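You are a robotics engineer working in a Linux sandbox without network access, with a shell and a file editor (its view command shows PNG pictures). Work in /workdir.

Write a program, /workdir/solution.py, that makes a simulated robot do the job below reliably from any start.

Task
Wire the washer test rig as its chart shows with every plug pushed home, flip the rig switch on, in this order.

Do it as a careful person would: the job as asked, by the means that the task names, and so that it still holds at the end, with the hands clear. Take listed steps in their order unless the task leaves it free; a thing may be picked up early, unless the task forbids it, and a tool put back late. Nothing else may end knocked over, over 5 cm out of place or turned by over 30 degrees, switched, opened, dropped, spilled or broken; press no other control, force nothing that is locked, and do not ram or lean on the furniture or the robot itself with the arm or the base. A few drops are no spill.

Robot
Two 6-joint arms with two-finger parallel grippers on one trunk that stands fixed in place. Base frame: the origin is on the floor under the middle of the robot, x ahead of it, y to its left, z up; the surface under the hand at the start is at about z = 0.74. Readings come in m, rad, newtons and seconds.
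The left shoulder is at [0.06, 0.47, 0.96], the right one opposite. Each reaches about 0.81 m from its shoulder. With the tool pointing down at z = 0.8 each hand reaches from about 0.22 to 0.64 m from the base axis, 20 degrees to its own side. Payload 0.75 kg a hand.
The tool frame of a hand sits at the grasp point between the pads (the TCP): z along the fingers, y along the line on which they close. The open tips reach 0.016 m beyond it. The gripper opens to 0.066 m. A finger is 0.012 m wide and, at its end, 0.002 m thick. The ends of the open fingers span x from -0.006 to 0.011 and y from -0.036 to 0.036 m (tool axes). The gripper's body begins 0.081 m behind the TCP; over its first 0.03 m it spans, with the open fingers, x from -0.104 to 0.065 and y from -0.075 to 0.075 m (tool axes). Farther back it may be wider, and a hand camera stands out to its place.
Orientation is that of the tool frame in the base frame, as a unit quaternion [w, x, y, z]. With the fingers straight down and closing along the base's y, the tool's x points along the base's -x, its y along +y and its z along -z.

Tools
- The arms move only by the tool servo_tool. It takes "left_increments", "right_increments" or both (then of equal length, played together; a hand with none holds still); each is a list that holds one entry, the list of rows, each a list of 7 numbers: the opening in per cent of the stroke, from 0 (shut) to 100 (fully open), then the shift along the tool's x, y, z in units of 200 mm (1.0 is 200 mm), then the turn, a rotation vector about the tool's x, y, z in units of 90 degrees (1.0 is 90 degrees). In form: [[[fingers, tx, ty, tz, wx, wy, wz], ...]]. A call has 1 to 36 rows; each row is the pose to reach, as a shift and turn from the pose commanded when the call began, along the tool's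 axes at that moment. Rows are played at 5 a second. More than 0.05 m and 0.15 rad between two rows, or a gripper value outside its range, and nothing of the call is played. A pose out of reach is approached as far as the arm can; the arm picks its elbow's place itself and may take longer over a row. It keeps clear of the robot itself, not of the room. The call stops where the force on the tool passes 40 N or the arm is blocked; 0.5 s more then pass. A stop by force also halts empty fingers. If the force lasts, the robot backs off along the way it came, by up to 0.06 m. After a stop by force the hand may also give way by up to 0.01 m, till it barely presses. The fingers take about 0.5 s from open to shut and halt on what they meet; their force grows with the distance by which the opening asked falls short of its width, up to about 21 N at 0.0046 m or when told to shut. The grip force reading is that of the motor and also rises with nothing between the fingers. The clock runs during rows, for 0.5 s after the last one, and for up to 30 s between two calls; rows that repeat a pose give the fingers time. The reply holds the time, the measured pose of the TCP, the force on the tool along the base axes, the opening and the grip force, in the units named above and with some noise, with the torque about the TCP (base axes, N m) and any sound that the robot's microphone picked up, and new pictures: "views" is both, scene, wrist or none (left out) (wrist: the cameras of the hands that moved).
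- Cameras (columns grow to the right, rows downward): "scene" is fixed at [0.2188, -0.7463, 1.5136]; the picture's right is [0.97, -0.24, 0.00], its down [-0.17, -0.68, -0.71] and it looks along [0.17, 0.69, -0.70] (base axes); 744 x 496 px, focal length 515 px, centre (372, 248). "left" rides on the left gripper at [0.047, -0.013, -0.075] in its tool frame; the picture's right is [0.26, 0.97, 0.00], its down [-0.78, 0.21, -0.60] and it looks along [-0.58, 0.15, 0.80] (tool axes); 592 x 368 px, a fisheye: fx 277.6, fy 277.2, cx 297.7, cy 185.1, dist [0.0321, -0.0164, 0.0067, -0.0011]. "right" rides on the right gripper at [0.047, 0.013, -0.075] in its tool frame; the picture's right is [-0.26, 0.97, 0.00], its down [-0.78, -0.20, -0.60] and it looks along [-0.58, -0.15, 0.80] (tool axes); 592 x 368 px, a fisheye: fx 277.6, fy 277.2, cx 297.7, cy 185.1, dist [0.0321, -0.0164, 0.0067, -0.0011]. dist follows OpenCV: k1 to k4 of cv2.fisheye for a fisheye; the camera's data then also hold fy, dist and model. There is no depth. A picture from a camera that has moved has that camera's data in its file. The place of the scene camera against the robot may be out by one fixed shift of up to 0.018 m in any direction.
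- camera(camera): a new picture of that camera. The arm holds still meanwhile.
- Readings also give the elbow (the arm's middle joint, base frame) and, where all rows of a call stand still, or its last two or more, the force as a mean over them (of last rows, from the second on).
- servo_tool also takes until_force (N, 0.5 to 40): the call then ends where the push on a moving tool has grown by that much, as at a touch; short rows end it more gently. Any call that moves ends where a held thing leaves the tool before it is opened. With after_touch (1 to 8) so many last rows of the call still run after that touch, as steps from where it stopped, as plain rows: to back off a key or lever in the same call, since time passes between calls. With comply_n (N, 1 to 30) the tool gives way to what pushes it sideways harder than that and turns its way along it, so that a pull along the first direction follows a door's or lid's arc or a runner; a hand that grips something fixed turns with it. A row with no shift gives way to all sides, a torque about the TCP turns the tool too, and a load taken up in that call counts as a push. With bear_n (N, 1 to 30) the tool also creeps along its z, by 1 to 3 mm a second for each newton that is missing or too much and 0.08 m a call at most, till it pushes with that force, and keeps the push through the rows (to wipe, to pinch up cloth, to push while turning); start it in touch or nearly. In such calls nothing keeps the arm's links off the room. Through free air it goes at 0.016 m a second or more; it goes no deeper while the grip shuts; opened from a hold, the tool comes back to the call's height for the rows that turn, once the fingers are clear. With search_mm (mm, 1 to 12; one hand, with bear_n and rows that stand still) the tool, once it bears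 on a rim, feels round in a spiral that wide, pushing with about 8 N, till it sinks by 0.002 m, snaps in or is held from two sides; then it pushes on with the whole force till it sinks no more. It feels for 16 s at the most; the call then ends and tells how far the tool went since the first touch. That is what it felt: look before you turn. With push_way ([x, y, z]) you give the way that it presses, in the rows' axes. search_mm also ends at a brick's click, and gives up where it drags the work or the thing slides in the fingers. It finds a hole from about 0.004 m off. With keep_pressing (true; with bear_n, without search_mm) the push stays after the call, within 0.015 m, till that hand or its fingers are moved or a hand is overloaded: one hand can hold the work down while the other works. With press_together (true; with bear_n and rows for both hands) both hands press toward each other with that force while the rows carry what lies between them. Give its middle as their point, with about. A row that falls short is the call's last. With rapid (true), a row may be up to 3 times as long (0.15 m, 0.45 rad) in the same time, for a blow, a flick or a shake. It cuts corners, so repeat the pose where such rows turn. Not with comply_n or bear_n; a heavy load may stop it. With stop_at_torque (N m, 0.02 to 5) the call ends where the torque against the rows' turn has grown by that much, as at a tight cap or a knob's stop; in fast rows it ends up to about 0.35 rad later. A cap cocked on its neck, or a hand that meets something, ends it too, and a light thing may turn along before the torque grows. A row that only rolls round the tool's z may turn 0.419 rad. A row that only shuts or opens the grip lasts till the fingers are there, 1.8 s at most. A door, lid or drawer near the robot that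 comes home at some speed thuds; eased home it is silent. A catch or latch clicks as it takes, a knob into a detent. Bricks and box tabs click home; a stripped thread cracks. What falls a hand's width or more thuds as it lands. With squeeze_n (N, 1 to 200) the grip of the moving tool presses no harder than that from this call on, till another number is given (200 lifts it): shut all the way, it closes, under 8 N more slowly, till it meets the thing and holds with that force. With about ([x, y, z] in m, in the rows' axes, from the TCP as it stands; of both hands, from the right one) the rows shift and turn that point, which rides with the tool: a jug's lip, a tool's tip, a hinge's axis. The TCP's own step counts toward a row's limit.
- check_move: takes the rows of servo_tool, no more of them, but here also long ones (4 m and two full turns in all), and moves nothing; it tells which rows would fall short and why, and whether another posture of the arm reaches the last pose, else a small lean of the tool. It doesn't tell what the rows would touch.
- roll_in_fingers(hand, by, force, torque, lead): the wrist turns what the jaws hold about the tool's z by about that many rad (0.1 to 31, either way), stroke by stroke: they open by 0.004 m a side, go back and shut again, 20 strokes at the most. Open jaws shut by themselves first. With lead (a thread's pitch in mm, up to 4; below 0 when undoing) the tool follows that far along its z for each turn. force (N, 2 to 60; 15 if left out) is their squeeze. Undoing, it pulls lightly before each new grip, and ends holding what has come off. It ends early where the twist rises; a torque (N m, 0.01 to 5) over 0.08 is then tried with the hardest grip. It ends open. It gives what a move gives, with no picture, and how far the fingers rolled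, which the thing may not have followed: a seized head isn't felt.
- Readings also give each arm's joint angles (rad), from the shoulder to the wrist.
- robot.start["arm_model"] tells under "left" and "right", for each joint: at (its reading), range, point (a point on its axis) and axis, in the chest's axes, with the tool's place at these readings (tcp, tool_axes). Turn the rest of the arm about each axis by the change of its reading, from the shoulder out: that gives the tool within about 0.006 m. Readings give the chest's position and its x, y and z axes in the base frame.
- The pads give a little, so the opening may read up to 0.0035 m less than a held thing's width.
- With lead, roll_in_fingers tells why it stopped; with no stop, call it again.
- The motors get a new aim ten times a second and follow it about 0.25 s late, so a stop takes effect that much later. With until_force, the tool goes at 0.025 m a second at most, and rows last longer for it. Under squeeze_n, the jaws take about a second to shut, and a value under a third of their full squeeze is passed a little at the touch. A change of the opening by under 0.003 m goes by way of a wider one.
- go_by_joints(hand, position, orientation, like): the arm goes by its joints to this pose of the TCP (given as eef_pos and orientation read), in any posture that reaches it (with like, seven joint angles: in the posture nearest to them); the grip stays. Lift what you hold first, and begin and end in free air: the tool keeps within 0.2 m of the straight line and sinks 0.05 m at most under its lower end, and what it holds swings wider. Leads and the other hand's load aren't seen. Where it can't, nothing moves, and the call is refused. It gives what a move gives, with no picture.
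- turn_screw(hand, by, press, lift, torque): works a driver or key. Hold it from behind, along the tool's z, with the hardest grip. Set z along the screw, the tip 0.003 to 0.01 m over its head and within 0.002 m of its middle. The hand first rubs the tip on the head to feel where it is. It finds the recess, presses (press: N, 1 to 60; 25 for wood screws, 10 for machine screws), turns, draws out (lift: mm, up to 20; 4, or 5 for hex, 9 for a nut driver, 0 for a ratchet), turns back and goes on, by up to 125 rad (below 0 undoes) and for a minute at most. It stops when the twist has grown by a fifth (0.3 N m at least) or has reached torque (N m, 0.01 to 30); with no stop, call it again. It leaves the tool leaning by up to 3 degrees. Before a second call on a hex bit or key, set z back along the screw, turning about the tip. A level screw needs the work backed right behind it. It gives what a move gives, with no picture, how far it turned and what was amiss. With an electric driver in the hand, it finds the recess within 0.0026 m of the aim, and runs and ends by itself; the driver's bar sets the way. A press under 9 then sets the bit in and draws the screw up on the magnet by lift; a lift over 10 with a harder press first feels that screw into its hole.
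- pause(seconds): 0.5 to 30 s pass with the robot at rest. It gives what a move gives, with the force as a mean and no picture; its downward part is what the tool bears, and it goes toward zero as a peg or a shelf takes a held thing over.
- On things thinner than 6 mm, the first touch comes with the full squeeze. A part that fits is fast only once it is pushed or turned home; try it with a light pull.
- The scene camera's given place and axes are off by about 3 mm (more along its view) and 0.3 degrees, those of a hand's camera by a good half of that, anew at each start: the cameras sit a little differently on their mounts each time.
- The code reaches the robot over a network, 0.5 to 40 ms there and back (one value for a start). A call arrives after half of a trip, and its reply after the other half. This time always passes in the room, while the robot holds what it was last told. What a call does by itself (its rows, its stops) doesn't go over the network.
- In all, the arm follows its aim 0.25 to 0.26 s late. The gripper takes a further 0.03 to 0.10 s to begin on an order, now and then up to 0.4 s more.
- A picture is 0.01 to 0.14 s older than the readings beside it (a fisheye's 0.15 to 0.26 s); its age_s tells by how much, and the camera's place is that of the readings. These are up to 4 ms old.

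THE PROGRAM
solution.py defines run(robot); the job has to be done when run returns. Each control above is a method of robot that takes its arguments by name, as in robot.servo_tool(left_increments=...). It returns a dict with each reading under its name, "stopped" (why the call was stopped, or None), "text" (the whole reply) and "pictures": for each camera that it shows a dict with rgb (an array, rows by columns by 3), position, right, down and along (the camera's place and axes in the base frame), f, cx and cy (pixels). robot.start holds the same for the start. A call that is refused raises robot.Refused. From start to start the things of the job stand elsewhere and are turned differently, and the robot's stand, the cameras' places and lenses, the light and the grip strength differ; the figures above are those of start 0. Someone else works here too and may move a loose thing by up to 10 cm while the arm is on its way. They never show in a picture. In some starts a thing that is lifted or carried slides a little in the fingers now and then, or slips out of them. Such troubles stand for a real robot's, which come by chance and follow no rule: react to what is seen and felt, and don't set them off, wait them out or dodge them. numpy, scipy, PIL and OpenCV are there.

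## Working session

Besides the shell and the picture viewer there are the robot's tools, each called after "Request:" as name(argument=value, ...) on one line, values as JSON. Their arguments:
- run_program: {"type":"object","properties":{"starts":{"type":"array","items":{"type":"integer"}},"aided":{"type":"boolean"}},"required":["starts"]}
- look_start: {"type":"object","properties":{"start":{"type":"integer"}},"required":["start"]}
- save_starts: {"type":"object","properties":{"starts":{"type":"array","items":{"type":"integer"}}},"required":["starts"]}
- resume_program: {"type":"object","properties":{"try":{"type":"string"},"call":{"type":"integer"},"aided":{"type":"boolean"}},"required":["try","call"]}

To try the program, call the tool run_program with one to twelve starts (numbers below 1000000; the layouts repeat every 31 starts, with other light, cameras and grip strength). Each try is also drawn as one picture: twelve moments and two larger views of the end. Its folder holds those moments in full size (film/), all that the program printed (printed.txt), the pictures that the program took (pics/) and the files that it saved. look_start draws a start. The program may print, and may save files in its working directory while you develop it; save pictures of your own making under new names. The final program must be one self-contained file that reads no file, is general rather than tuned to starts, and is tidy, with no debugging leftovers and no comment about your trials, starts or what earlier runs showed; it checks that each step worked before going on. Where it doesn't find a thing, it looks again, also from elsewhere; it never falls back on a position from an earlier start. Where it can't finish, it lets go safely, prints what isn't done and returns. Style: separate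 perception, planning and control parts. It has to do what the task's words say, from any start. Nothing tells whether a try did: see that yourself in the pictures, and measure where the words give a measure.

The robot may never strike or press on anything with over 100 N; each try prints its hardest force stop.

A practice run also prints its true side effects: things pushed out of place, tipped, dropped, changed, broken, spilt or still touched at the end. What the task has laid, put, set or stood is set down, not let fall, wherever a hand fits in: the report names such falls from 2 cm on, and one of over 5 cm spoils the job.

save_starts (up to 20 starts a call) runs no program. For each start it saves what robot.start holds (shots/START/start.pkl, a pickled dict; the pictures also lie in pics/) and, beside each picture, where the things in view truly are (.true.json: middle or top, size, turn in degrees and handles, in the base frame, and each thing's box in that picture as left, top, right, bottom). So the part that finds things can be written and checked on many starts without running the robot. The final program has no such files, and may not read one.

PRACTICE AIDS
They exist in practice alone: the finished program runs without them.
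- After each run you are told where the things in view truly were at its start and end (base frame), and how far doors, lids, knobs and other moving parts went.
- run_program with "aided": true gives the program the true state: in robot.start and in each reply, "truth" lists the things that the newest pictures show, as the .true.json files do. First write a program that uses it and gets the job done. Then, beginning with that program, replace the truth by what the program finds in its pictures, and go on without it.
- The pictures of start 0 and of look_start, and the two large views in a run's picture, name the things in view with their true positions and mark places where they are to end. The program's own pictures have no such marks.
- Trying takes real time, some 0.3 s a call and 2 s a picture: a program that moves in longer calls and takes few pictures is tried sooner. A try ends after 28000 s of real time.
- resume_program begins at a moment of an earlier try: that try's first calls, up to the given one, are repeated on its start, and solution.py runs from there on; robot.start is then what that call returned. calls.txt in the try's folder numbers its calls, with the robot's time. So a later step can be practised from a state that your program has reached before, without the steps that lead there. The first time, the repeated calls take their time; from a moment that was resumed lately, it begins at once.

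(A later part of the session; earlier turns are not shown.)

```bash
cd /workdir; ls; ls src runs; wc -l src/*.py; cat build.sh
```

```text
D6.pkl
__pycache__
an10.py
an11.py
an12.py
an13.py
an14.py
an5.py
an6.py
an7.py
an8.py
an9.py
build.sh
ch1.py
ch2.py
dbg.py
devtools.py
exp_base.py
fing.py
fitfont.py
geo.py
glob0.py
kin0.py
loc0.py
ml.py
ml6.py
mont.py
ortho0.py
ortho1.py
pics
poses6.pkl
proxy.py
rig0.pkl
rigs0.pkl
runs
sfm.py
shots
solution.py
src
start0
sw1.py
sw2.py
t1.py
t2.py
t3.py
t4.py
t5.py
v
views6.pkl
vw.py
runs:
003_start0
004_start0
005_start1
006_start14
006_start2
006_start22
006_start5
007_start2
008_start2
009_start3
010_start3
011_start3

src:
__pycache__
clean.py
font.py
p0_head.py
p1_font.py
p2_rig.py
p3_plug.py
p4_chart.py
p5_plan.py
p6_arm.py
p7_job.py
wire.py
  1536 src/clean.py
    53 src/font.py
   155 src/p0_head.py
    56 src/p1_font.py
   346 src/p2_rig.py
   219 src/p3_plug.py
   162 src/p4_chart.py
   165 src/p5_plan.py
   125 src/p6_arm.py
   331 src/p7_job.py
  1559 src/wire.py
  4707 total
cd /workdir; cat src/p[0-9]*_*.py > src/wire.py; python3 -c "import ast;ast.parse(open('src/wire.py').read())"
grep -v '#dbg$' src/wire.py > src/clean.py; python3 -c "import ast;ast.parse(open('src/clean.py').read())"
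```

```bash
cd /workdir/src; cat p0_head.py p1_font.py | cut -c1-200
```

```text
"""Wire the washer test rig as its chart shows, then flip its switch on.

The hand cameras find the rig by its lettering, and the same sightings calibrate the arms.
Poses are 4x4 matrices.  Unless said otherwise they are in the rig's frame: the origin is on the
bench under the middle of the rig's front, x points into the rig, y to the left and z up.
A plug's frame sits in the middle of its body, with x toward its nose and y across its width.
"""
import itertools
from dataclasses import dataclass

import cv2
import numpy as np
from numpy.linalg import inv, norm
from PIL import Image, ImageDraw
from scipy.spatial.transform import Rotation
import sys; sys.path.insert(0, '/workdir')  #dbg
from devtools import log, snap, Proxy  #dbg

# ======================================================================================
# Shapes of the things (m)
# ======================================================================================
BENCH_Z = 0.74
SOCKET_Z = 0.046
FRONT_Z = (0.016, 0.086)
CONTROLLER_HALF = 0.135
CONTROLLER_SOCKETS = {letter: 0.110 - 0.044 * i for i, letter in enumerate("ABCDEF")}
PLATE_SOCKETS = (0.395, 0.295, 0.195, -0.195, -0.295, -0.395)
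PLATE_HALF = 0.040
BOARD_FRONT = -0.012
PART_NAMES = ("DOOR LOCK", "DRAIN PUMP", "HEAT SENSOR", "INLET VALVE", "LEVEL SWITCH", "MOTOR")
HUES = {"RED": 1.5, "ORANGE": 25, "YELLOW": 50, "GREEN": 130, "BLUE": 220, "PURPLE": 278}

PLUG_HALF = np.array([0.014, 0.010, 0.008])
PLUG_ROUNDING = 0.0023
NOSE_LENGTH = 0.012
BOOT_RADIUS = 0.004
NOSE_TIP = np.array([PLUG_HALF[0] + NOSE_LENGTH, 0, 0])

FINGERTIP = np.array([0.004, 0, 0.016])
FINGERTIP_HALF = 0.005
FULL_OPENING = 0.066


class Trouble(Exception):
    """A step did not work."""


# ======================================================================================
# Geometry
# ======================================================================================
def pose(position=(0, 0, 0), turn=(0, 0, 0)):
    """A pose from a position and a rotation vector or matrix."""
    result = np.eye(4)
    result[:3, 3] = position
    result[:3, :3] = turn if np.ndim(turn) == 2 else Rotation.from_rotvec(turn).as_matrix()
    return result


def apply(frame, points):
    return np.asarray(points) @ frame[:3, :3].T + frame[:3, 3]


def twist(frame):
    """Shift and rotation vector of a pose; the inverse of step()."""
    return np.r_[frame[:3, 3], Rotation.from_matrix(frame[:3, :3]).as_rotvec()]


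def step(motion):
    return pose(motion[:3], motion[3:])


def unit(vectors):
    return vectors / (norm(vectors, axis=-1, keepdims=True) + 1e-12)


def axes_pose(position, axes):
    """A pose from its origin and its three, slightly rounded, axes."""
    return pose(position, Rotation.from_matrix(np.transpose(axes)).as_matrix())


def hand_pose(position, tilt, yaw=0.0):
    """The tool with its fingers down, leaning `tilt` degrees toward the heading `yaw`."""
    lean = Rotation.from_euler("ZY", [yaw, -tilt], degrees=True).as_matrix()
    return pose(position, lean @ np.diag([-1.0, 1.0, -1.0]))


def heading(frame):
    """Direction of a frame's x axis on the bench, in degrees."""
    return np.degrees(np.arctan2(frame[1, 0], frame[0, 0]))


def level(frame):
    """A frame turned upright, with its place and heading kept."""
    return pose(frame[:3, 3], [0, 0, np.radians(heading(frame))])


def turn_rates(points, axes, about):
    """Twists (6 x n) of the frame `about`, in its own axes, for unit turns round the given lines."""
    own = about[:3, :3]
    return np.c_[np.cross(axes, about[:3, 3] - points) @ own, axes @ own].T


class Chain:
    """Forward and inverse kinematics of one arm, in the base frame."""

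    def __init__(self, start, hand):
        model = start["arm_model"][hand]
        chest = axes_pose(start["chest position"], start["chest axes"])
        self.used = [i for i, axis in enumerate(model["axis"]) if norm(axis) > 0.5]
        self.axes = unit(np.array(model["axis"])[self.used]) @ chest[:3, :3].T
        self.points = apply(chest, np.array(model["point"])[self.used])
        self.rest = np.array(model["at"])[self.used]
        self.low, self.high = np.array(model["range"])[self.used].T
        self.rest_tool = chest @ axes_pose(model["tcp"], model["tool_axes"])

    def lines(self, joints):
        """The tool's pose, and a point and the direction of each joint's axis."""
        turns = Rotation.from_rotvec(self.axes * (joints - self.rest)[:, None]).as_matrix()
        moved, points, axes = np.eye(4), [], []
        for point, axis, turn in zip(self.points, self.axes, turns):
            points.append(apply(moved, point))
            axes.append(moved[:3, :3] @ axis)
            moved = moved @ pose(point - turn @ point, turn)
        return moved @ self.rest_tool, np.array(points), np.array(axes)

    def tool(self, joints):
        return self.lines(joints)[0]

    def solve(self, goal, guess):
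        """Joint angles near `guess` that put the tool at `goal`, or None."""
        joints = np.array(guess, float)
        for _ in range(40):
            tool, points, axes = self.lines(joints)
            error = twist(inv(tool) @ goal)
            if norm(error) < 1e-5:
                return joints
            change = np.linalg.lstsq(turn_rates(points, axes, tool), error, rcond=1e-3)[0]
            joints += change * min(1, 0.3 / np.abs(change).max())
        return None

    def room(self, joints):
        """How far each joint is from the ends of its range."""
        return np.minimum(joints - self.low, self.high - joints)

    def reach(self, goal):
        """Joint angles for `goal` with the elbow up and the wrist bent downward, or None."""
        away = goal[:3, 3] - 0.2 * goal[:3, 2] - self.points[0]
        joints = self.solve(goal, [-np.arctan2(away[1], away[0]), 0.7, 1.3, 0, 1, -np.arctan2(away[1], away[0])])
        if joints is None:
            return None
        if joints[4] < 0:
            joints = joints * [1, 1, 1, 1, -1, 1] + [0, 0, 0, np.pi, 0, np.pi]
        return (joints + np.pi) % (2 * np.pi) - np.pi


# ======================================================================================
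# Perception: lettering
# ======================================================================================
# Bold sans capitals as pen strokes, 100 units high: (advance, stroke, ...).  A stroke lists
# points (x, y) and arcs (cx, cy, rx, ry, from degrees, to degrees).
STEM = [(20.2, -5), (20.2, 105)]
GLYPHS = {
    " ": (40.4,),
    "A": (105, [(11.2, -8), (53.5, 108)], [(93.6, -8), (51.3, 108)], [(28, 33.4), (77, 33.4)]),
    "B": (105, STEM, [(20, 91.9), (58, 72, 23.1, 19.9, 90, -90), (20, 52)],
          [(20, 52), (62, 30, 25.9, 21.9, 90, -90), (20, 8.1)]),
    "C": (105, [(55.6, 50, 39.1, 43.3, 30, 326)]),
    "D": (105, STEM, [(20, 91.9), (49, 50, 39.4, 41.9, 90, -90), (20, 8.1)]),
    "E": (97, STEM, [(20, 91.9), (88.4, 91.9)], [(20, 50.6), (84, 50.6)], [(20, 8.1), (91.3, 8.1)]),
    "F": (88.8, STEM, [(20, 91.9), (83.5, 91.9)], [(20, 44.8), (81.8, 44.8)]),
    "G": (113, [(56.5, 50, 40, 43.3, 30, 322)], [(93.8, 15), (93.8, 53)], [(60, 45), (103, 45)]),
    "H": (105, STEM, [(84.7, -5), (84.7, 105)], [(20, 51.5), (85, 51.5)]),
    "I": (40.4, STEM),
    "K": (105, STEM, [(24, 40), (93, 108)], [(47, 58), (97, -8)]),
    "L": (88.8, STEM, [(20, 8.1), (84.3, 8.1)]),
    "M": (121, [(19, -5), (19, 105)], [(102, -5), (102, 105)], [(25, 108), (63, -5)], [(96, 108), (58, -5)]),
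    "N": (105, [(19, -5), (19, 105)], [(86, -5), (86, 105)], [(20, 106), (85, -6)]),
    "O": (113, [(56.5, 50, 40, 43.3, 0, 370)]),
    "P": (97, STEM, [(20, 91.9), (55, 67.6, 26.5, 24.3, 90, -90), (20, 43.3)]),
    "R": (105, STEM, [(20, 91.9), (60, 69, 25.5, 22.9, 90, -90), (20, 46.1)], [(61, 46), (95, -8)]),
    "S": (97, [(48.5, 73, 30, 20.5, 10, 250), (48.5, 28, 32.5, 21.5, 70, -175)]),
    "T": (88.8, [(44.4, -5), (44.4, 95)], [(1.6, 91.9), (87.2, 91.9)]),
    "U": (105, [(19.2, 105), (52.4, 38, 33.2, 31.3, 180, 360), (85.6, 105)]),
    "V": (97, [(9, 108), (51, -8)], [(88, 108), (46, -8)]),
    "W": (137, [(9, 108), (39, -8)], [(71, 108), (37, -8)], [(66, 108), (100, -8)], [(128, 108), (98, -8)]),
    "Y": (97, [(8, 108), (50, 42)], [(89, 108), (47, 42)], [(48.5, 48), (48.5, -5)]),
}
KERNING = {"AT": -10.8, "VA": -10.8, "LV": -10.8}
PEN = (21.0, 16.2)


def lettering(text, height):
    """Ink (0..1) of a line of capitals `height` pixels high, as wide as its advance."""
    tall = 2 * PEN[0] / PEN[1]
    steps = [GLYPHS[c][0] + KERNING.get(text[i:i + 2], 0) for i, c in enumerate(text)]
    sheet = Image.new("L", (round(2 * sum(steps)), round(100 * tall)))
    pen = ImageDraw.Draw(sheet)
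    for letter, left in zip(text, np.cumsum([0] + steps)):
        for stroke in GLYPHS[letter][1:]:
            path = []
            for item in stroke:
                if len(item) == 2:
                    path.append(item)
                else:
                    turn = np.radians(np.linspace(item[4], item[5], 30))
                    path += zip(item[0] + item[2] * np.cos(turn), item[1] + item[3] * np.sin(turn))
            pen.line([(2 * (left + x), tall * (100 - y)) for x, y in path], 255, round(2 * PEN[0]), "curve")
    size = (round(sum(steps) * height / 100), round(height))
    return cv2.resize(np.asarray(sheet, np.float32) / 255, size, interpolation=cv2.INTER_AREA)
```

```bash
cd /workdir/src; cat p2_rig.py
```

```text
# ======================================================================================
# Perception: pictures, and the rig's front in them
# ======================================================================================
class View:
    """One picture of a hand's fisheye camera; `pose` is set once the rig is known."""

    def __init__(self, picture):
        self.rgb = picture["rgb"]
        self.grey = cv2.cvtColor(self.rgb, cv2.COLOR_RGB2GRAY).astype(np.float32)
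        self.focal = np.array([picture["f"], picture["fy"]])
        self.centre = np.array([picture["cx"], picture["cy"]])
        self.distortion = picture["dist"]
        self.read = axes_pose(picture["position"], [picture[k] for k in ("right", "down", "along")])
        self.pose = None
        self.white = None

    def _stretch(self, angle):
        return 1 + sum(k * angle ** (2 * i + 2) for i, k in enumerate(self.distortion))

    def pixels(self, points):
        """Pixels of points given in the camera's own frame."""
        radius = np.hypot(points[..., 0], points[..., 1]) + 1e-12
        angle = np.arctan2(radius, points[..., 2])
        return points[..., :2] * (angle * self._stretch(angle) / radius)[..., None] * self.focal + self.centre

    def project(self, points):
        return self.pixels(apply(inv(self.pose), points))

    def rays(self, pixels):
        """Unit directions, in the rig's frame, that the pixels look along."""
        offset = (np.asarray(pixels) - self.centre) / self.focal
        angle = radius = norm(offset, axis=-1, keepdims=True)
        for _ in range(5):
            angle = radius / self._stretch(angle)
        return np.concatenate([unit(offset) * np.sin(angle), np.cos(angle)], -1) @ self.pose[:3, :3].T

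    def pixel_rates(self, points):
        """Pixels of camera-frame points, and how they move (n x 2 x 6) as the camera does."""
        here = self.pixels(points)
        moved = [self.pixels(apply(step(-1e-6 * motion), points)) for motion in np.eye(6)]
        return here, (np.stack(moved, -1) - here[..., None]) / 1e-6

    def shows(self, pixels, margin=1):
        size = np.array(self.grey.shape[::-1])
        in_frame = ((pixels > margin) & (pixels < size - 1 - margin)).all(-1)
        return in_frame & (norm(pixels - self.centre, axis=-1) < size[0] / 2 - margin)


def sample(image, pixels):
    """An image's values at a grid or a list of pixels."""
    grid = pixels.reshape(-1, pixels.shape[-2], 2).astype(np.float32)
    return cv2.remap(image, grid, None, cv2.INTER_CUBIC).reshape(pixels.shape[:-1] + image.shape[2:])


ART_SCALE = 10000
ART_BORDER = 100
DARK_PAINT, LIGHT_PAINT, INK = 0.25, 0.8, 0.1


@dataclass
class Mark:
    """A patch of the rig's front: its middle, its half size and a drawing with a border round it."""
    at: np.ndarray
    half: np.ndarray
    art: np.ndarray


def make_mark(y, z, art, margin):
    half = (np.array(art.shape[::-1]) / 2 - ART_BORDER) / ART_SCALE + margin
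    return Mark(np.array([0, y, z]), half, art.astype(np.float32))


def socket_mark(y, paint):
    art = np.pad(np.full((94, 134), INK), 5, constant_values=0.42)
    return make_mark(y, SOCKET_Z, np.pad(art, ART_BORDER, constant_values=paint), 0.0025)


def word_marks(word, y, z, height, ink, paint, pieces):
    art = np.pad(paint + (ink - paint) * lettering(word, height * ART_SCALE), ART_BORDER, constant_values=paint)
    width = art.shape[1] - 2 * ART_BORDER
    cuts = np.linspace(0, width, pieces + 1).astype(int)
    return [make_mark(y + (width - a - b) / 2 / ART_SCALE, z, art[:, a:b + 2 * ART_BORDER], 0.0018)
            for a, b in zip(cuts, cuts[1:])]


def label_marks(name, y, pieces=2):
    """A part's name as it is printed on its plate, in one line or two."""
    words = name.split()
    if len(words) == 1:
        return word_marks(name, y, SOCKET_Z + 0.0262, 0.0116, INK, LIGHT_PAINT, 2 * pieces - 1)
    return [mark for word, above in zip(words, (0.0323, 0.0200))
            for mark in word_marks(word, y, SOCKET_Z + above, 0.0077, INK, LIGHT_PAINT, pieces)]


def plain_marks():
    """What every such rig shows: the sockets and the controller's letters."""
    marks = [socket_mark(y, LIGHT_PAINT) for y in PLATE_SOCKETS]
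    for letter, y in CONTROLLER_SOCKETS.items():
        marks.append(socket_mark(y, DARK_PAINT))
        marks += word_marks(letter, y, SOCKET_Z + 0.0262, 0.0156, LIGHT_PAINT, DARK_PAINT, 1)
    return marks


def peak(scores):
    """Place (to a fraction of a cell) and value of a score map's best, or None if it is on the rim."""
    _, best, _, (x, y) = cv2.minMaxLoc(scores)
    if not (0 < x < scores.shape[1] - 1 and 0 < y < scores.shape[0] - 1):
        return None
    near = scores[y - 1:y + 2, x - 1:x + 2]
    mixed = (near[0, 0] + near[2, 2] - near[0, 2] - near[2, 0]) / 4
    curve = np.array([[near[1] @ [1, -2, 1], mixed], [mixed, near[:, 1] @ [1, -2, 1]]])
    if np.linalg.det(curve) < 1e-7:
        return None
    slope = np.array([near[1, 2] - near[1, 0], near[2, 1] - near[0, 1]]) / 2
    return np.array([x, y]) - np.clip(np.linalg.solve(curve, slope), -1, 1), best


def match_mark(view, mark, radius):
    """Seek a mark within `radius` pixels of where it is expected: (pixel, likeness) or None."""
    probes = view.project(mark.at - [[0, 0, 0], [0, 0.001, 0], [0, 0, 0.001]])
    scale = (probes[1:] - probes[0]).T * 1000
    if not view.shows(probes[0], 4) or np.linalg.svd(scale)[1][1] < 200:
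        return None
    cell = 0.8 / norm(scale, axis=0)
    half = np.round(mark.half / cell).astype(int)
    if half.min() < 3:
        return None
    reach = np.minimum(np.ceil(radius * norm(inv(scale), axis=1) / cell), 60).astype(int) + 1
    across, down = np.meshgrid(*[np.arange(-n, n + 1) * size for n, size in zip(half + reach, cell)])
    seen = sample(view.grey, view.project(mark.at - np.stack([0 * across, across, down], -1)))

    zoom = cell * ART_SCALE
    art = cv2.GaussianBlur(mark.art, (0, 0), sigmaX=0.4 * zoom[0], sigmaY=0.4 * zoom[1])
    corner = (np.array(art.shape[::-1]) - 1) / 2 - (half + 4) * zoom
    art = cv2.warpAffine(art, np.c_[np.diag(zoom), corner], tuple(2 * half + 9),
                         flags=cv2.INTER_LINEAR | cv2.WARP_INVERSE_MAP, borderMode=cv2.BORDER_REPLICATE)
    spread = np.stack(np.meshgrid(np.arange(-4, 5), np.arange(-4, 5)), -1) @ (scale * cell).T
    lens_blur = np.exp(-(spread ** 2).sum(-1) / 0.72)
    art = cv2.filter2D(art, -1, lens_blur / lens_blur.sum())[4:-4, 4:-4]

    found = peak(cv2.matchTemplate(seen, art, cv2.TM_CCOEFF_NORMED))
    return found and (view.project(mark.at - [0, *((found[0] - reach) * cell)]), found[1])


@dataclass
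class Matches:
    """Marks found in a picture: their places on the rig, their pixels and the pixels' spread."""
    points: np.ndarray
    pixels: np.ndarray
    spread: np.ndarray

    def only(self, keep):
        return Matches(self.points[keep], self.pixels[keep], self.spread[keep])

    def misses(self, view):
        return norm(self.pixels - view.project(self.points), axis=1)


def fit_camera(view, expected, doubt, matches):
    """Move view.pose to agree with the matches and with the expected pose; returns the doubt left."""
    for turn in range(8):
        pixels, rates = view.pixel_rates(apply(inv(view.pose), matches.points))
        misses = matches.pixels - pixels
        weight = 1 / (matches.spread ** 2 + (turn > 1) * (misses ** 2).sum(1) / 4)
        known = inv(doubt) + np.einsum("n,nai,naj->ij", weight, rates, rates)
        pull = np.einsum("n,nai,na->i", weight, rates, misses) - inv(doubt) @ twist(inv(expected) @ view.pose)
        view.pose = view.pose @ step(np.linalg.solve(known, pull))
    return inv(known)


def agreeing(view, doubt, matches):
    """The largest set of the matches that one move of the camera explains."""
    pixels, rates = view.pixel_rates(apply(inv(view.pose), matches.points))
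    misses = matches.pixels - pixels
    sets = []
    for pair in itertools.combinations_with_replacement(np.argsort(matches.spread)[:10], 2):
        both = rates[list(pair)].reshape(4, 6)
        move = doubt @ both.T @ inv(both @ doubt @ both.T + np.eye(4)) @ misses[list(pair)].ravel()
        sets.append(norm(misses - rates @ move, axis=1) < 3)
    return matches.only(max(sets, key=lambda keep: (1 / matches.spread[keep]).sum()))


def locate_camera(view, expected, doubt, marks):
    """Set view.pose from the marks, given a guess and its covariance; returns the good matches."""
    view.pose, left = expected, doubt
    points = np.array([mark.at for mark in marks])
    for turn in range(3):
        rates = view.pixel_rates(apply(inv(view.pose), points))[1]
        radii = np.clip(3 * np.sqrt(np.einsum("nai,ij,naj->n", rates, left, rates)), 2, 35)
        found = [match_mark(view, mark, radius) for mark, radius in zip(marks, radii)]
        good = [i for i, match in enumerate(found) if match and match[1] > 0.75]
        matches = Matches(points[good], np.array([found[i][0] for i in good]).reshape(-1, 2),
                          np.array([1.6 - 1.5 * found[i][1] for i in good]))
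        if not good:
            view.pose = expected
            break
        if turn == 0:
            matches = agreeing(view, doubt, matches)
            matches.spread *= 3
        left = fit_camera(view, expected, doubt, matches)
    return matches.only(matches.misses(view) < 0.8)


def fine_detail(log_image):
    return np.tanh(4 * (cv2.GaussianBlur(log_image, (0, 0), 1) - cv2.GaussianBlur(log_image, (0, 0), 4)))


def coarse_drawing(boxes, marks, cell):
    """A face drawn coarsely from its boxes (y from, y to, z from, z to, paint) and its marks.

    Returns the drawing and its upper left corner (y, z).
    """
    right, left, bottom, top = (pick(box[i] for box in boxes) for i, pick in enumerate((min, max, min, max)))
    y, z = np.meshgrid(np.arange(left + cell, right - cell, -cell / 4), np.arange(top + cell, bottom - cell, -cell / 4))
    drawing = np.full(y.shape, 0.35, np.float32)
    for y_from, y_to, z_from, z_to, paint in boxes:
        drawing[(y > y_from) & (y < y_to) & (z > z_from) & (z < z_to)] = paint
    for mark in marks:
        on = (np.abs(y - mark.at[1]) < mark.half[0]) & (np.abs(z - mark.at[2]) < mark.half[1])
        rows = mark.art.shape[0] / 2 - (z[on] - mark.at[2]) * ART_SCALE
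        columns = mark.art.shape[1] / 2 - (y[on] - mark.at[1]) * ART_SCALE
        drawing[on] = mark.art[rows.astype(int), columns.astype(int)]
    coarse = cv2.resize(drawing, None, fx=0.25, fy=0.25, interpolation=cv2.INTER_AREA)
    return fine_detail(np.log(coarse)), np.array([left, top]) + cell


def search_face(view, boxes, marks, planes, cell, slack):
    """Sweep planes of the base frame for a face, which may lie `slack` (y, z) off their origins.

    Sets view.pose, in the face's frame, and returns the matches.
    """
    drawing, corner = coarse_drawing(boxes, marks, cell)
    log_grey = np.log(cv2.GaussianBlur(view.grey, (0, 0), 0.6) + 15)
    y, z = np.meshgrid(*[np.arange(edge + room, edge - cell * size - room, -cell)
                         for edge, room, size in zip(corner, slack, drawing.shape[::-1])])
    wall = np.stack([0 * y, y, z], -1).astype(np.float32)
    guesses = []
    for plane in planes:
        pixels = view.pixels(apply((inv(view.read) @ plane).astype(np.float32), wall))
        seen = fine_detail(sample(log_grey, pixels)) * view.shows(pixels, 6)
        _, score, _, place = cv2.minMaxLoc(cv2.matchTemplate(seen, drawing, cv2.TM_CCORR))
        guesses.append((score, plane @ pose([0, *(slack - np.array(place) * cell)])))
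    results = []
    for _, face in sorted(guesses, key=lambda guess: -guess[0])[:8]:
        matches = locate_camera(view, inv(face) @ view.read, np.diag([0.012] * 3 + [0.04] * 3) ** 2, marks)
        results.append((matches, view.pose))
    matches, view.pose = max(results, key=lambda result: len(result[0].points))
    return matches


def search_rig(view, marks):
    """Seek the rig's front anywhere before the robot."""
    boxes = [(-CONTROLLER_HALF, CONTROLLER_HALF, *FRONT_Z, DARK_PAINT)]
    boxes += [(y - PLATE_HALF, y + PLATE_HALF, *FRONT_Z, LIGHT_PAINT) for y in PLATE_SOCKETS]
    planes = [pose([x, 0, BENCH_Z], [0, 0, yaw])
              for x in np.arange(0.42, 0.66, 0.015) for yaw in np.radians(np.arange(-20, 21, 2))]
    return search_face(view, boxes, marks, planes, 0.002, (0.3, 0.02))


def best_name(view, marks_of, radius, least):
    """The part's name whose marks clearly suit the picture best, or None."""
    scores = {}
    for name in PART_NAMES:
        found = [match_mark(view, mark, radius) for mark in marks_of(name)]
        scores[name] = min(match[1] if match else 0 for match in found)
    best, second = sorted(scores, key=scores.get, reverse=True)[:2]
    return best if scores[best] > max(least, scores[second] + 0.1) else None


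def read_label(view, y):
    """The name on the plate at `y`, or None if this picture doesn't tell."""
    return best_name(view, lambda name: label_marks(name, y, pieces=1), 1.5, 0.85)


class Calibration:
    """Where the rig stands and how each arm's readings are off, fitted to all sightings of the rig.

    The unknowns: the rig's x, y, z and yaw, and for each arm six joint offsets and the twist of
    its camera on the mount.
    """
    ARM_SPREAD = [0.02, 0.01, 0.01, 0.08, 0.08, 0.08] + [0.002] * 3 + [0.004] * 3
    PICTURE_DOUBT = np.diag([0.0003] * 3 + [0.0012] * 3) ** 2
    MEMORY = 60

    def __init__(self, chains):
        self.chains = chains
        self.slots = {hand: 4 + 12 * i + np.arange(12) for i, hand in enumerate(chains)}
        self.spread = np.array([0.3, 0.3, 0.003, 0.3] + self.ARM_SPREAD * len(chains))
        self.prior = np.r_[0.5, 0, BENCH_Z, np.zeros(len(self.spread) - 3)]
        self.values = self.prior.copy()
        self.doubt = np.diag(self.spread ** 2)
        self.sightings = []

    @property
    def rig(self):
        """The rig's pose in the base frame."""
        return pose(self.values[:3], [0, 0, self.values[3]])

    def offsets(self, hand):
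        return self.values[self.slots[hand][:6]]

    def tool(self, hand, joints):
        """Where the tool truly is at these joint readings."""
        return inv(self.rig) @ self.chains[hand].tool(joints + self.offsets(hand))

    def camera(self, hand, joints, view):
        """Where the camera truly is, and how that changes (6 x n) with the unknowns."""
        chain, slot = self.chains[hand], self.slots[hand]
        tool, points, axes = chain.lines(joints + self.offsets(hand))
        camera = tool @ inv(chain.tool(joints)) @ view.read @ step(self.values[slot[6:]])
        rates = np.zeros((6, len(self.values)))
        rates[:3, :3] = -camera[:3, :3].T
        rates[:, 3:4] = -turn_rates(self.values[None, :3], np.eye(3)[2:], camera)
        rates[:, slot] = np.c_[turn_rates(points, axes, camera), np.eye(6)]
        return inv(self.rig) @ camera, rates

    def expect(self, hand, joints, view):
        """The camera's likely pose and its covariance."""
        camera, rates = self.camera(hand, joints, view)
        return camera, rates @ self.doubt @ rates.T + 4 * self.PICTURE_DOUBT

    def add(self, hand, joints, view, matches):
        """Take in a picture whose pose was fitted to these matches."""
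        pixels, rates = view.pixel_rates(apply(inv(view.pose), matches.points))
        rates = rates.reshape(-1, 6)
        weight = inv(np.diag(np.repeat(matches.spread, 2) ** 2) + rates @ self.PICTURE_DOUBT @ rates.T)
        pull = rates.T @ weight @ (matches.pixels - pixels).ravel()
        self.sightings.append((hand, joints, view, view.pose, rates.T @ weight @ rates, pull))
        self.sightings = self.sightings[-self.MEMORY:]
        self._refit()

    def _refit(self):
        for _ in range(10):
            known = np.diag(self.spread ** -2)
            total = (self.prior - self.values) / self.spread ** 2
            for hand, joints, view, fitted, strength, pull in self.sightings:
                camera, rates = self.camera(hand, joints, view)
                known += rates.T @ strength @ rates
                total += rates.T @ (pull - strength @ twist(inv(fitted) @ camera))
            self.doubt = inv(known)
            change = self.doubt @ total
            self.values += change
            if np.abs(change).max() < 0.002:
                break
```

```bash
cd /workdir/src; cat p3_plug.py
```

```text
# ======================================================================================
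# Perception: plugs
# ======================================================================================
def bench_white(view):
    """The colour that grey has in this picture, taken from the bench; None if too little shows."""
    x, y = np.meshgrid(np.arange(-0.18, -0.02, 0.006), np.arange(-0.5, 0.5, 0.006))
    pixels = view.project(np.c_[x.ravel(), y.ravel(), 0 * x.ravel()])
    columns, rows = pixels[view.shows(pixels)].astype(int).T
    colours = view.rgb[rows, columns].astype(np.float32)
    top = colours.max(1)
    colours = colours[(top > 60) & (top < 250) & (colours.min(1) > 0.6 * top)]
    return np.median(colours / colours.mean(1, keepdims=True), 0) if len(colours) > 50 else None


def colour_mask(view, colour):
    """1 where the picture has a lead's colour, else 0."""
    balanced = cv2.GaussianBlur(view.rgb / view.white, (0, 0), 0.6).astype(np.float32)
    hue, saturation, value = cv2.split(cv2.cvtColor(balanced, cv2.COLOR_RGB2HSV))
    gaps = {name: np.abs((hue - middle + 180) % 360 - 180) for name, middle in HUES.items()}
    nearest = (gaps[colour] <= np.min(list(gaps.values()), 0)) & (gaps[colour] < 25)
    return (nearest & (saturation > 0.38) & (saturation * value > 9)).astype(np.float32)


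def colour_strength(view, colour):
    """How much of a lead's colour each pixel holds; 0 for greys."""
    pure = cv2.cvtColor(np.float32([[[HUES[colour], 1, 1]]]), cv2.COLOR_HSV2RGB)[0, 0]
    return (view.rgb / view.white @ unit(pure - pure.mean())).astype(np.float32)


def plug_outline(eye, boot=True):
    """The rim of a plug's coloured body as seen from `eye`, all in the plug's frame.

    Returns points, the directions that lead out of the colour there, and the rim's own directions.
    """
    core = PLUG_HALF - PLUG_ROUNDING
    points, outward, along = [], [], []
    for a, b, c in ((0, 1, 2), (1, 2, 0), (2, 0, 1)):
        for sign_b, sign_c in itertools.product((-1, 1), repeat=2):
            corner = np.zeros(3)
            corner[[b, c]] = sign_b * core[b], sign_c * core[c]
            normal = unit(np.cross(np.eye(3)[a], corner - eye))
            normal *= np.sign(normal[b] * sign_b)
            if normal[c] * sign_c > 0:
                for place in np.linspace(-core[a], core[a], int(core[a] / 0.0007)):
                    points.append(corner + np.eye(3)[a] * place + PLUG_ROUNDING * normal)
                    outward.append(normal)
                    along.append(np.eye(3)[a])
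    points, outward, along = np.array(points), np.array(outward), np.array(along)
    if not boot or eye[0] > -PLUG_HALF[0]:
        return points, outward, along
    tail = np.outer(PLUG_HALF[0] + np.linspace(0, 0.025, 12), [-1, 0, 0])
    free = norm(np.cross(unit(points - eye)[:, None], tail - eye), axis=-1).min(1) > BOOT_RADIUS + 0.0004
    angles = np.arctan2(eye[2], eye[1]) + np.linspace(-1.2, 1.2, 12 if eye[0] < -0.035 else 0)
    ring = np.c_[0 * angles, np.cos(angles), np.sin(angles)]
    return (np.r_[points[free], BOOT_RADIUS * ring - [PLUG_HALF[0], 0, 0]], np.r_[outward[free], -ring],
            np.r_[along[free], np.cross(ring, [1, 0, 0])])


def find_rim(view, strength, plug, reach):
    """Seek the colour's rim across a plug's expected outline.

    Returns the outline's points, the picture's normals there, the rim's pixels and which were found.
    """
    points, outward, along = plug_outline(apply(inv(plug), view.pose[:3, 3]))
    pixels = view.project(apply(plug, points))
    normals = unit(view.project(apply(plug, points + 1e-4 * along)) - pixels)[:, ::-1] * [1, -1]
    normals *= np.sign(((view.project(apply(plug, points + 1e-4 * outward)) - pixels) * normals).sum(1))[:, None]
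    offsets = np.arange(-reach - 2, reach + 2.01, 0.25)
    profiles = sample(strength, pixels[:, None] + offsets[:, None] * normals[:, None])
    windows = np.lib.stride_tricks.sliding_window_view(profiles, 17, axis=1)
    inside, outside = windows[..., :3].mean(-1), windows[..., -3:].mean(-1)
    fall = np.maximum(inside - outside, 1e-3)
    sharpness = (windows[..., 6] - windows[..., 10]) / (fall + 6) * ((outside < 0.7 * inside) & (fall > 5))
    best = np.arange(len(points)), sharpness.argmax(1)
    covered = np.clip((windows[best] - outside[best][:, None]) / fall[best][:, None], 0, 1).sum(1)
    rim = pixels + (offsets[best[1]] + (covered - 0.5) * 0.25)[:, None] * normals
    return points, normals, rim, (sharpness[best] > 0.15) & view.shows(rim, 3)


@dataclass
class Plug:
    """A plug as seen: `fit` is the share of its outline that the picture bears out."""
    colour: str
    pose: np.ndarray
    fit: float
    distance: float

    @property
    def at(self):
        return self.pose[:3, 3]


def fit_plug(view, colour, strength, guess, spread):
    """Fit a plug's outline to a picture; `spread` tells how far each part of its twist may stray."""
    plug = guess
    for reach in (4, 3, 2, 1.5):
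        points, normals, rim, found = find_rim(view, strength, plug, reach)
        for _ in range(4):
            misses = ((rim - view.project(apply(plug, points))) * normals).sum(1)
            moved = [((rim - view.project(apply(plug @ step(1e-6 * motion), points))) * normals).sum(1)
                     for motion in np.eye(6)]
            rates = (misses - np.array(moved)).T / 1e-6
            weight = found / 0.5 ** 2 / (1 + (misses / (0.4 * reach)) ** 2) ** 2
            known = rates.T @ (rates * weight[:, None]) + np.diag(spread ** -2)
            pull = rates.T @ (weight * misses) - twist(inv(guess) @ plug) / spread ** 2
            plug = plug @ step(np.linalg.solve(known, pull))
    return Plug(colour, plug, np.mean(found & (np.abs(misses) < 0.8)), norm(plug[:3, 3] - view.pose[:3, 3]))


def best_placing(view, mask, plugs, shifts):
    """Of some poses, each tried at some shifts, the one whose outline suits a mask best."""
    best = (-np.inf, None)
    for plug in plugs:
        points, outward, _ = plug_outline(apply(inv(plug), view.pose[:3, 3]), boot=False)
        inner, outer = (sample(mask, view.project(apply(plug, points[::2] + outward[::2] * side) + shifts[:, None]))
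                        for side in (-0.0015, 0.0015))
        scores = (inner - outer).mean(1)
        if scores.max() > best[0]:
            best = scores.max(), pose(shifts[scores.argmax()]) @ plug
    return best[1]


def tail_evidence(view, mask, plug):
    """How much the rear end of a plug's pose looks like a tail: a black boot, then the cable."""
    boot = view.project(apply(plug, [[-0.021, 0, 0], [-0.024, 0, 0]]))
    beside = view.project(apply(plug, [[-0.022, 0.014, -0.008], [-0.022, -0.014, -0.008]]))
    cable = view.project(apply(plug, [[[x, y, -0.001] for y in np.arange(-0.003, 0.0031, 0.001)]
                                      for x in (-0.030, -0.033, -0.036)]))
    darkness = 1 - sample(view.grey, boot).mean() / max(sample(view.grey, beside).max(), 1)
    uncoloured = view.shows(boot).all() and sample(mask, boot).max() < 0.5
    return uncoloured * (0.5 * np.clip(darkness, 0, 1) + sample(mask, cable).max(1).mean())


def grid_shifts(first, second, reach, size):
    steps = np.arange(-reach, reach + size / 2, size)
    return np.array([a * first + b * second for a in steps for b in steps])


LYING_SPREAD = np.array([0.01, 0.01, 0.001, 0.03, 0.03, 0.3])
HELD_SPREAD = np.array([0.006, 0.002, 0.004, 0.01, 0.15, 0.01])


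def colour_lumps(view, mask):
    """Places on the bench where a colour is too thick to be a cable."""
    thickness = cv2.distanceTransform(mask.astype(np.uint8), cv2.DIST_L2, 5)
    rows, columns = np.nonzero(thickness > 1.5)
    rays = view.rays(np.c_[columns, rows])
    ranges = (view.pose[2, 3] - 0.010) / np.maximum(-rays[:, 2], 0.15)
    places = view.pose[:3, 3] + rays * ranges[:, None]
    radii = thickness[rows, columns] * ranges / view.focal[0]
    beside = np.abs(places[:, 1]) > max(PLATE_SOCKETS) + PLATE_HALF + 0.03
    radii *= (rays[:, 2] < -0.15) & (places[:, 0] < np.where(beside, 0.08, BOARD_FRONT - 0.006)) & (radii < 0.016)
    radii *= norm(places[:, :2], axis=1) < 0.75
    lumps = []
    while len(radii) and radii.max() > 0.0048 and len(lumps) < 6:
        lumps.append(places[radii.argmax()])
        radii *= norm(places - lumps[-1], axis=1) > 0.022
    return lumps


def lying_plugs(view, colour):
    """The plugs of a colour that lie on the bench, flat or on a side."""
    mask, strength = colour_mask(view, colour), colour_strength(view, colour)
    shifts = grid_shifts(np.eye(3)[0], np.eye(3)[1], 0.009, 0.0015)
    plugs = []
    for x, y, _ in colour_lumps(view, mask):
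        fits = []
        for height, roll, order in ((PLUG_HALF[2], 0, [0, 1, 2, 3, 4, 5]), (PLUG_HALF[1], 90, [0, 2, 1, 3, 5, 4])):
            turns = Rotation.from_euler("ZX", [[yaw, roll] for yaw in range(-90, 90, 15)], degrees=True)
            guess = best_placing(view, mask, [pose([x, y, height], turn) for turn in turns.as_matrix()], shifts)
            plug = fit_plug(view, colour, strength, guess, LYING_SPREAD[order])
            reverse = plug.pose @ pose(turn=np.pi * plug.pose[2, :3])
            if tail_evidence(view, mask, reverse) > tail_evidence(view, mask, plug.pose) + 0.5:
                plug = fit_plug(view, colour, strength, reverse, LYING_SPREAD[order])
            fits.append(plug)
            if fits[0].fit > 0.85:
                break
        plug = fits[-1] if fits[-1].fit > fits[0].fit + 0.15 else fits[0]
        if plug.fit > 0.5 and all(norm(plug.at - other.at) > 0.015 for other in plugs):
            plugs.append(plug)
    return plugs


def held_plug(view, colour, expected):
    """The plug between the fingers, which may have slid or pivoted from where it is expected."""
    strength = colour_strength(view, colour)
    plug = fit_plug(view, colour, strength, expected, HELD_SPREAD)
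    if plug.fit > 0.75:
        return plug
    mask = colour_mask(view, colour)
    shifts = grid_shifts(expected[:3, 0], expected[:3, 2], 0.012, 0.001)
    for pitch in np.radians([0, -12, 12, -25, 25, -40, 40]):
        guess = best_placing(view, mask, [expected @ pose(turn=[0, pitch, 0])], shifts)
        plug = max(plug, fit_plug(view, colour, strength, guess, HELD_SPREAD), key=lambda found: found.fit)
    return plug


SEATED_SPREAD = np.array([0.006, 0.001, 0.001, 0.03, 0.03, 0.03])


def seated_plug(view, colour, home):
    """The plug in or partly in the socket where `home` is its place."""
    strength = colour_strength(view, colour)
    fits = [fit_plug(view, colour, strength, pose([-out, 0, 0]) @ home, SEATED_SPREAD) for out in (0, 0.004, 0.008)]
    return fits[0] if fits[0].fit > 0.8 else max(fits, key=lambda plug: plug.fit)


def room_beside(view, plug):
    """How much free bench there is to the left and to the right of a plug, before another lead."""
    others = np.max([colour_mask(view, colour) for colour in HUES if colour != plug.colour], 0)
    widths = np.arange(0.001, 0.02, 0.001)
    room = []
    for side in (1, -1):
        strip = [[[x, side * (PLUG_HALF[1] + width), -0.003] for x in np.linspace(-0.007, 0.007, 8)] for width in widths]
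        taken = (sample(others, view.project(apply(level(plug.pose), strip))) > 0.5).sum(1) > 1
        room.append(widths[taken.argmax()] if taken.any() else widths[-1])
    return room
```

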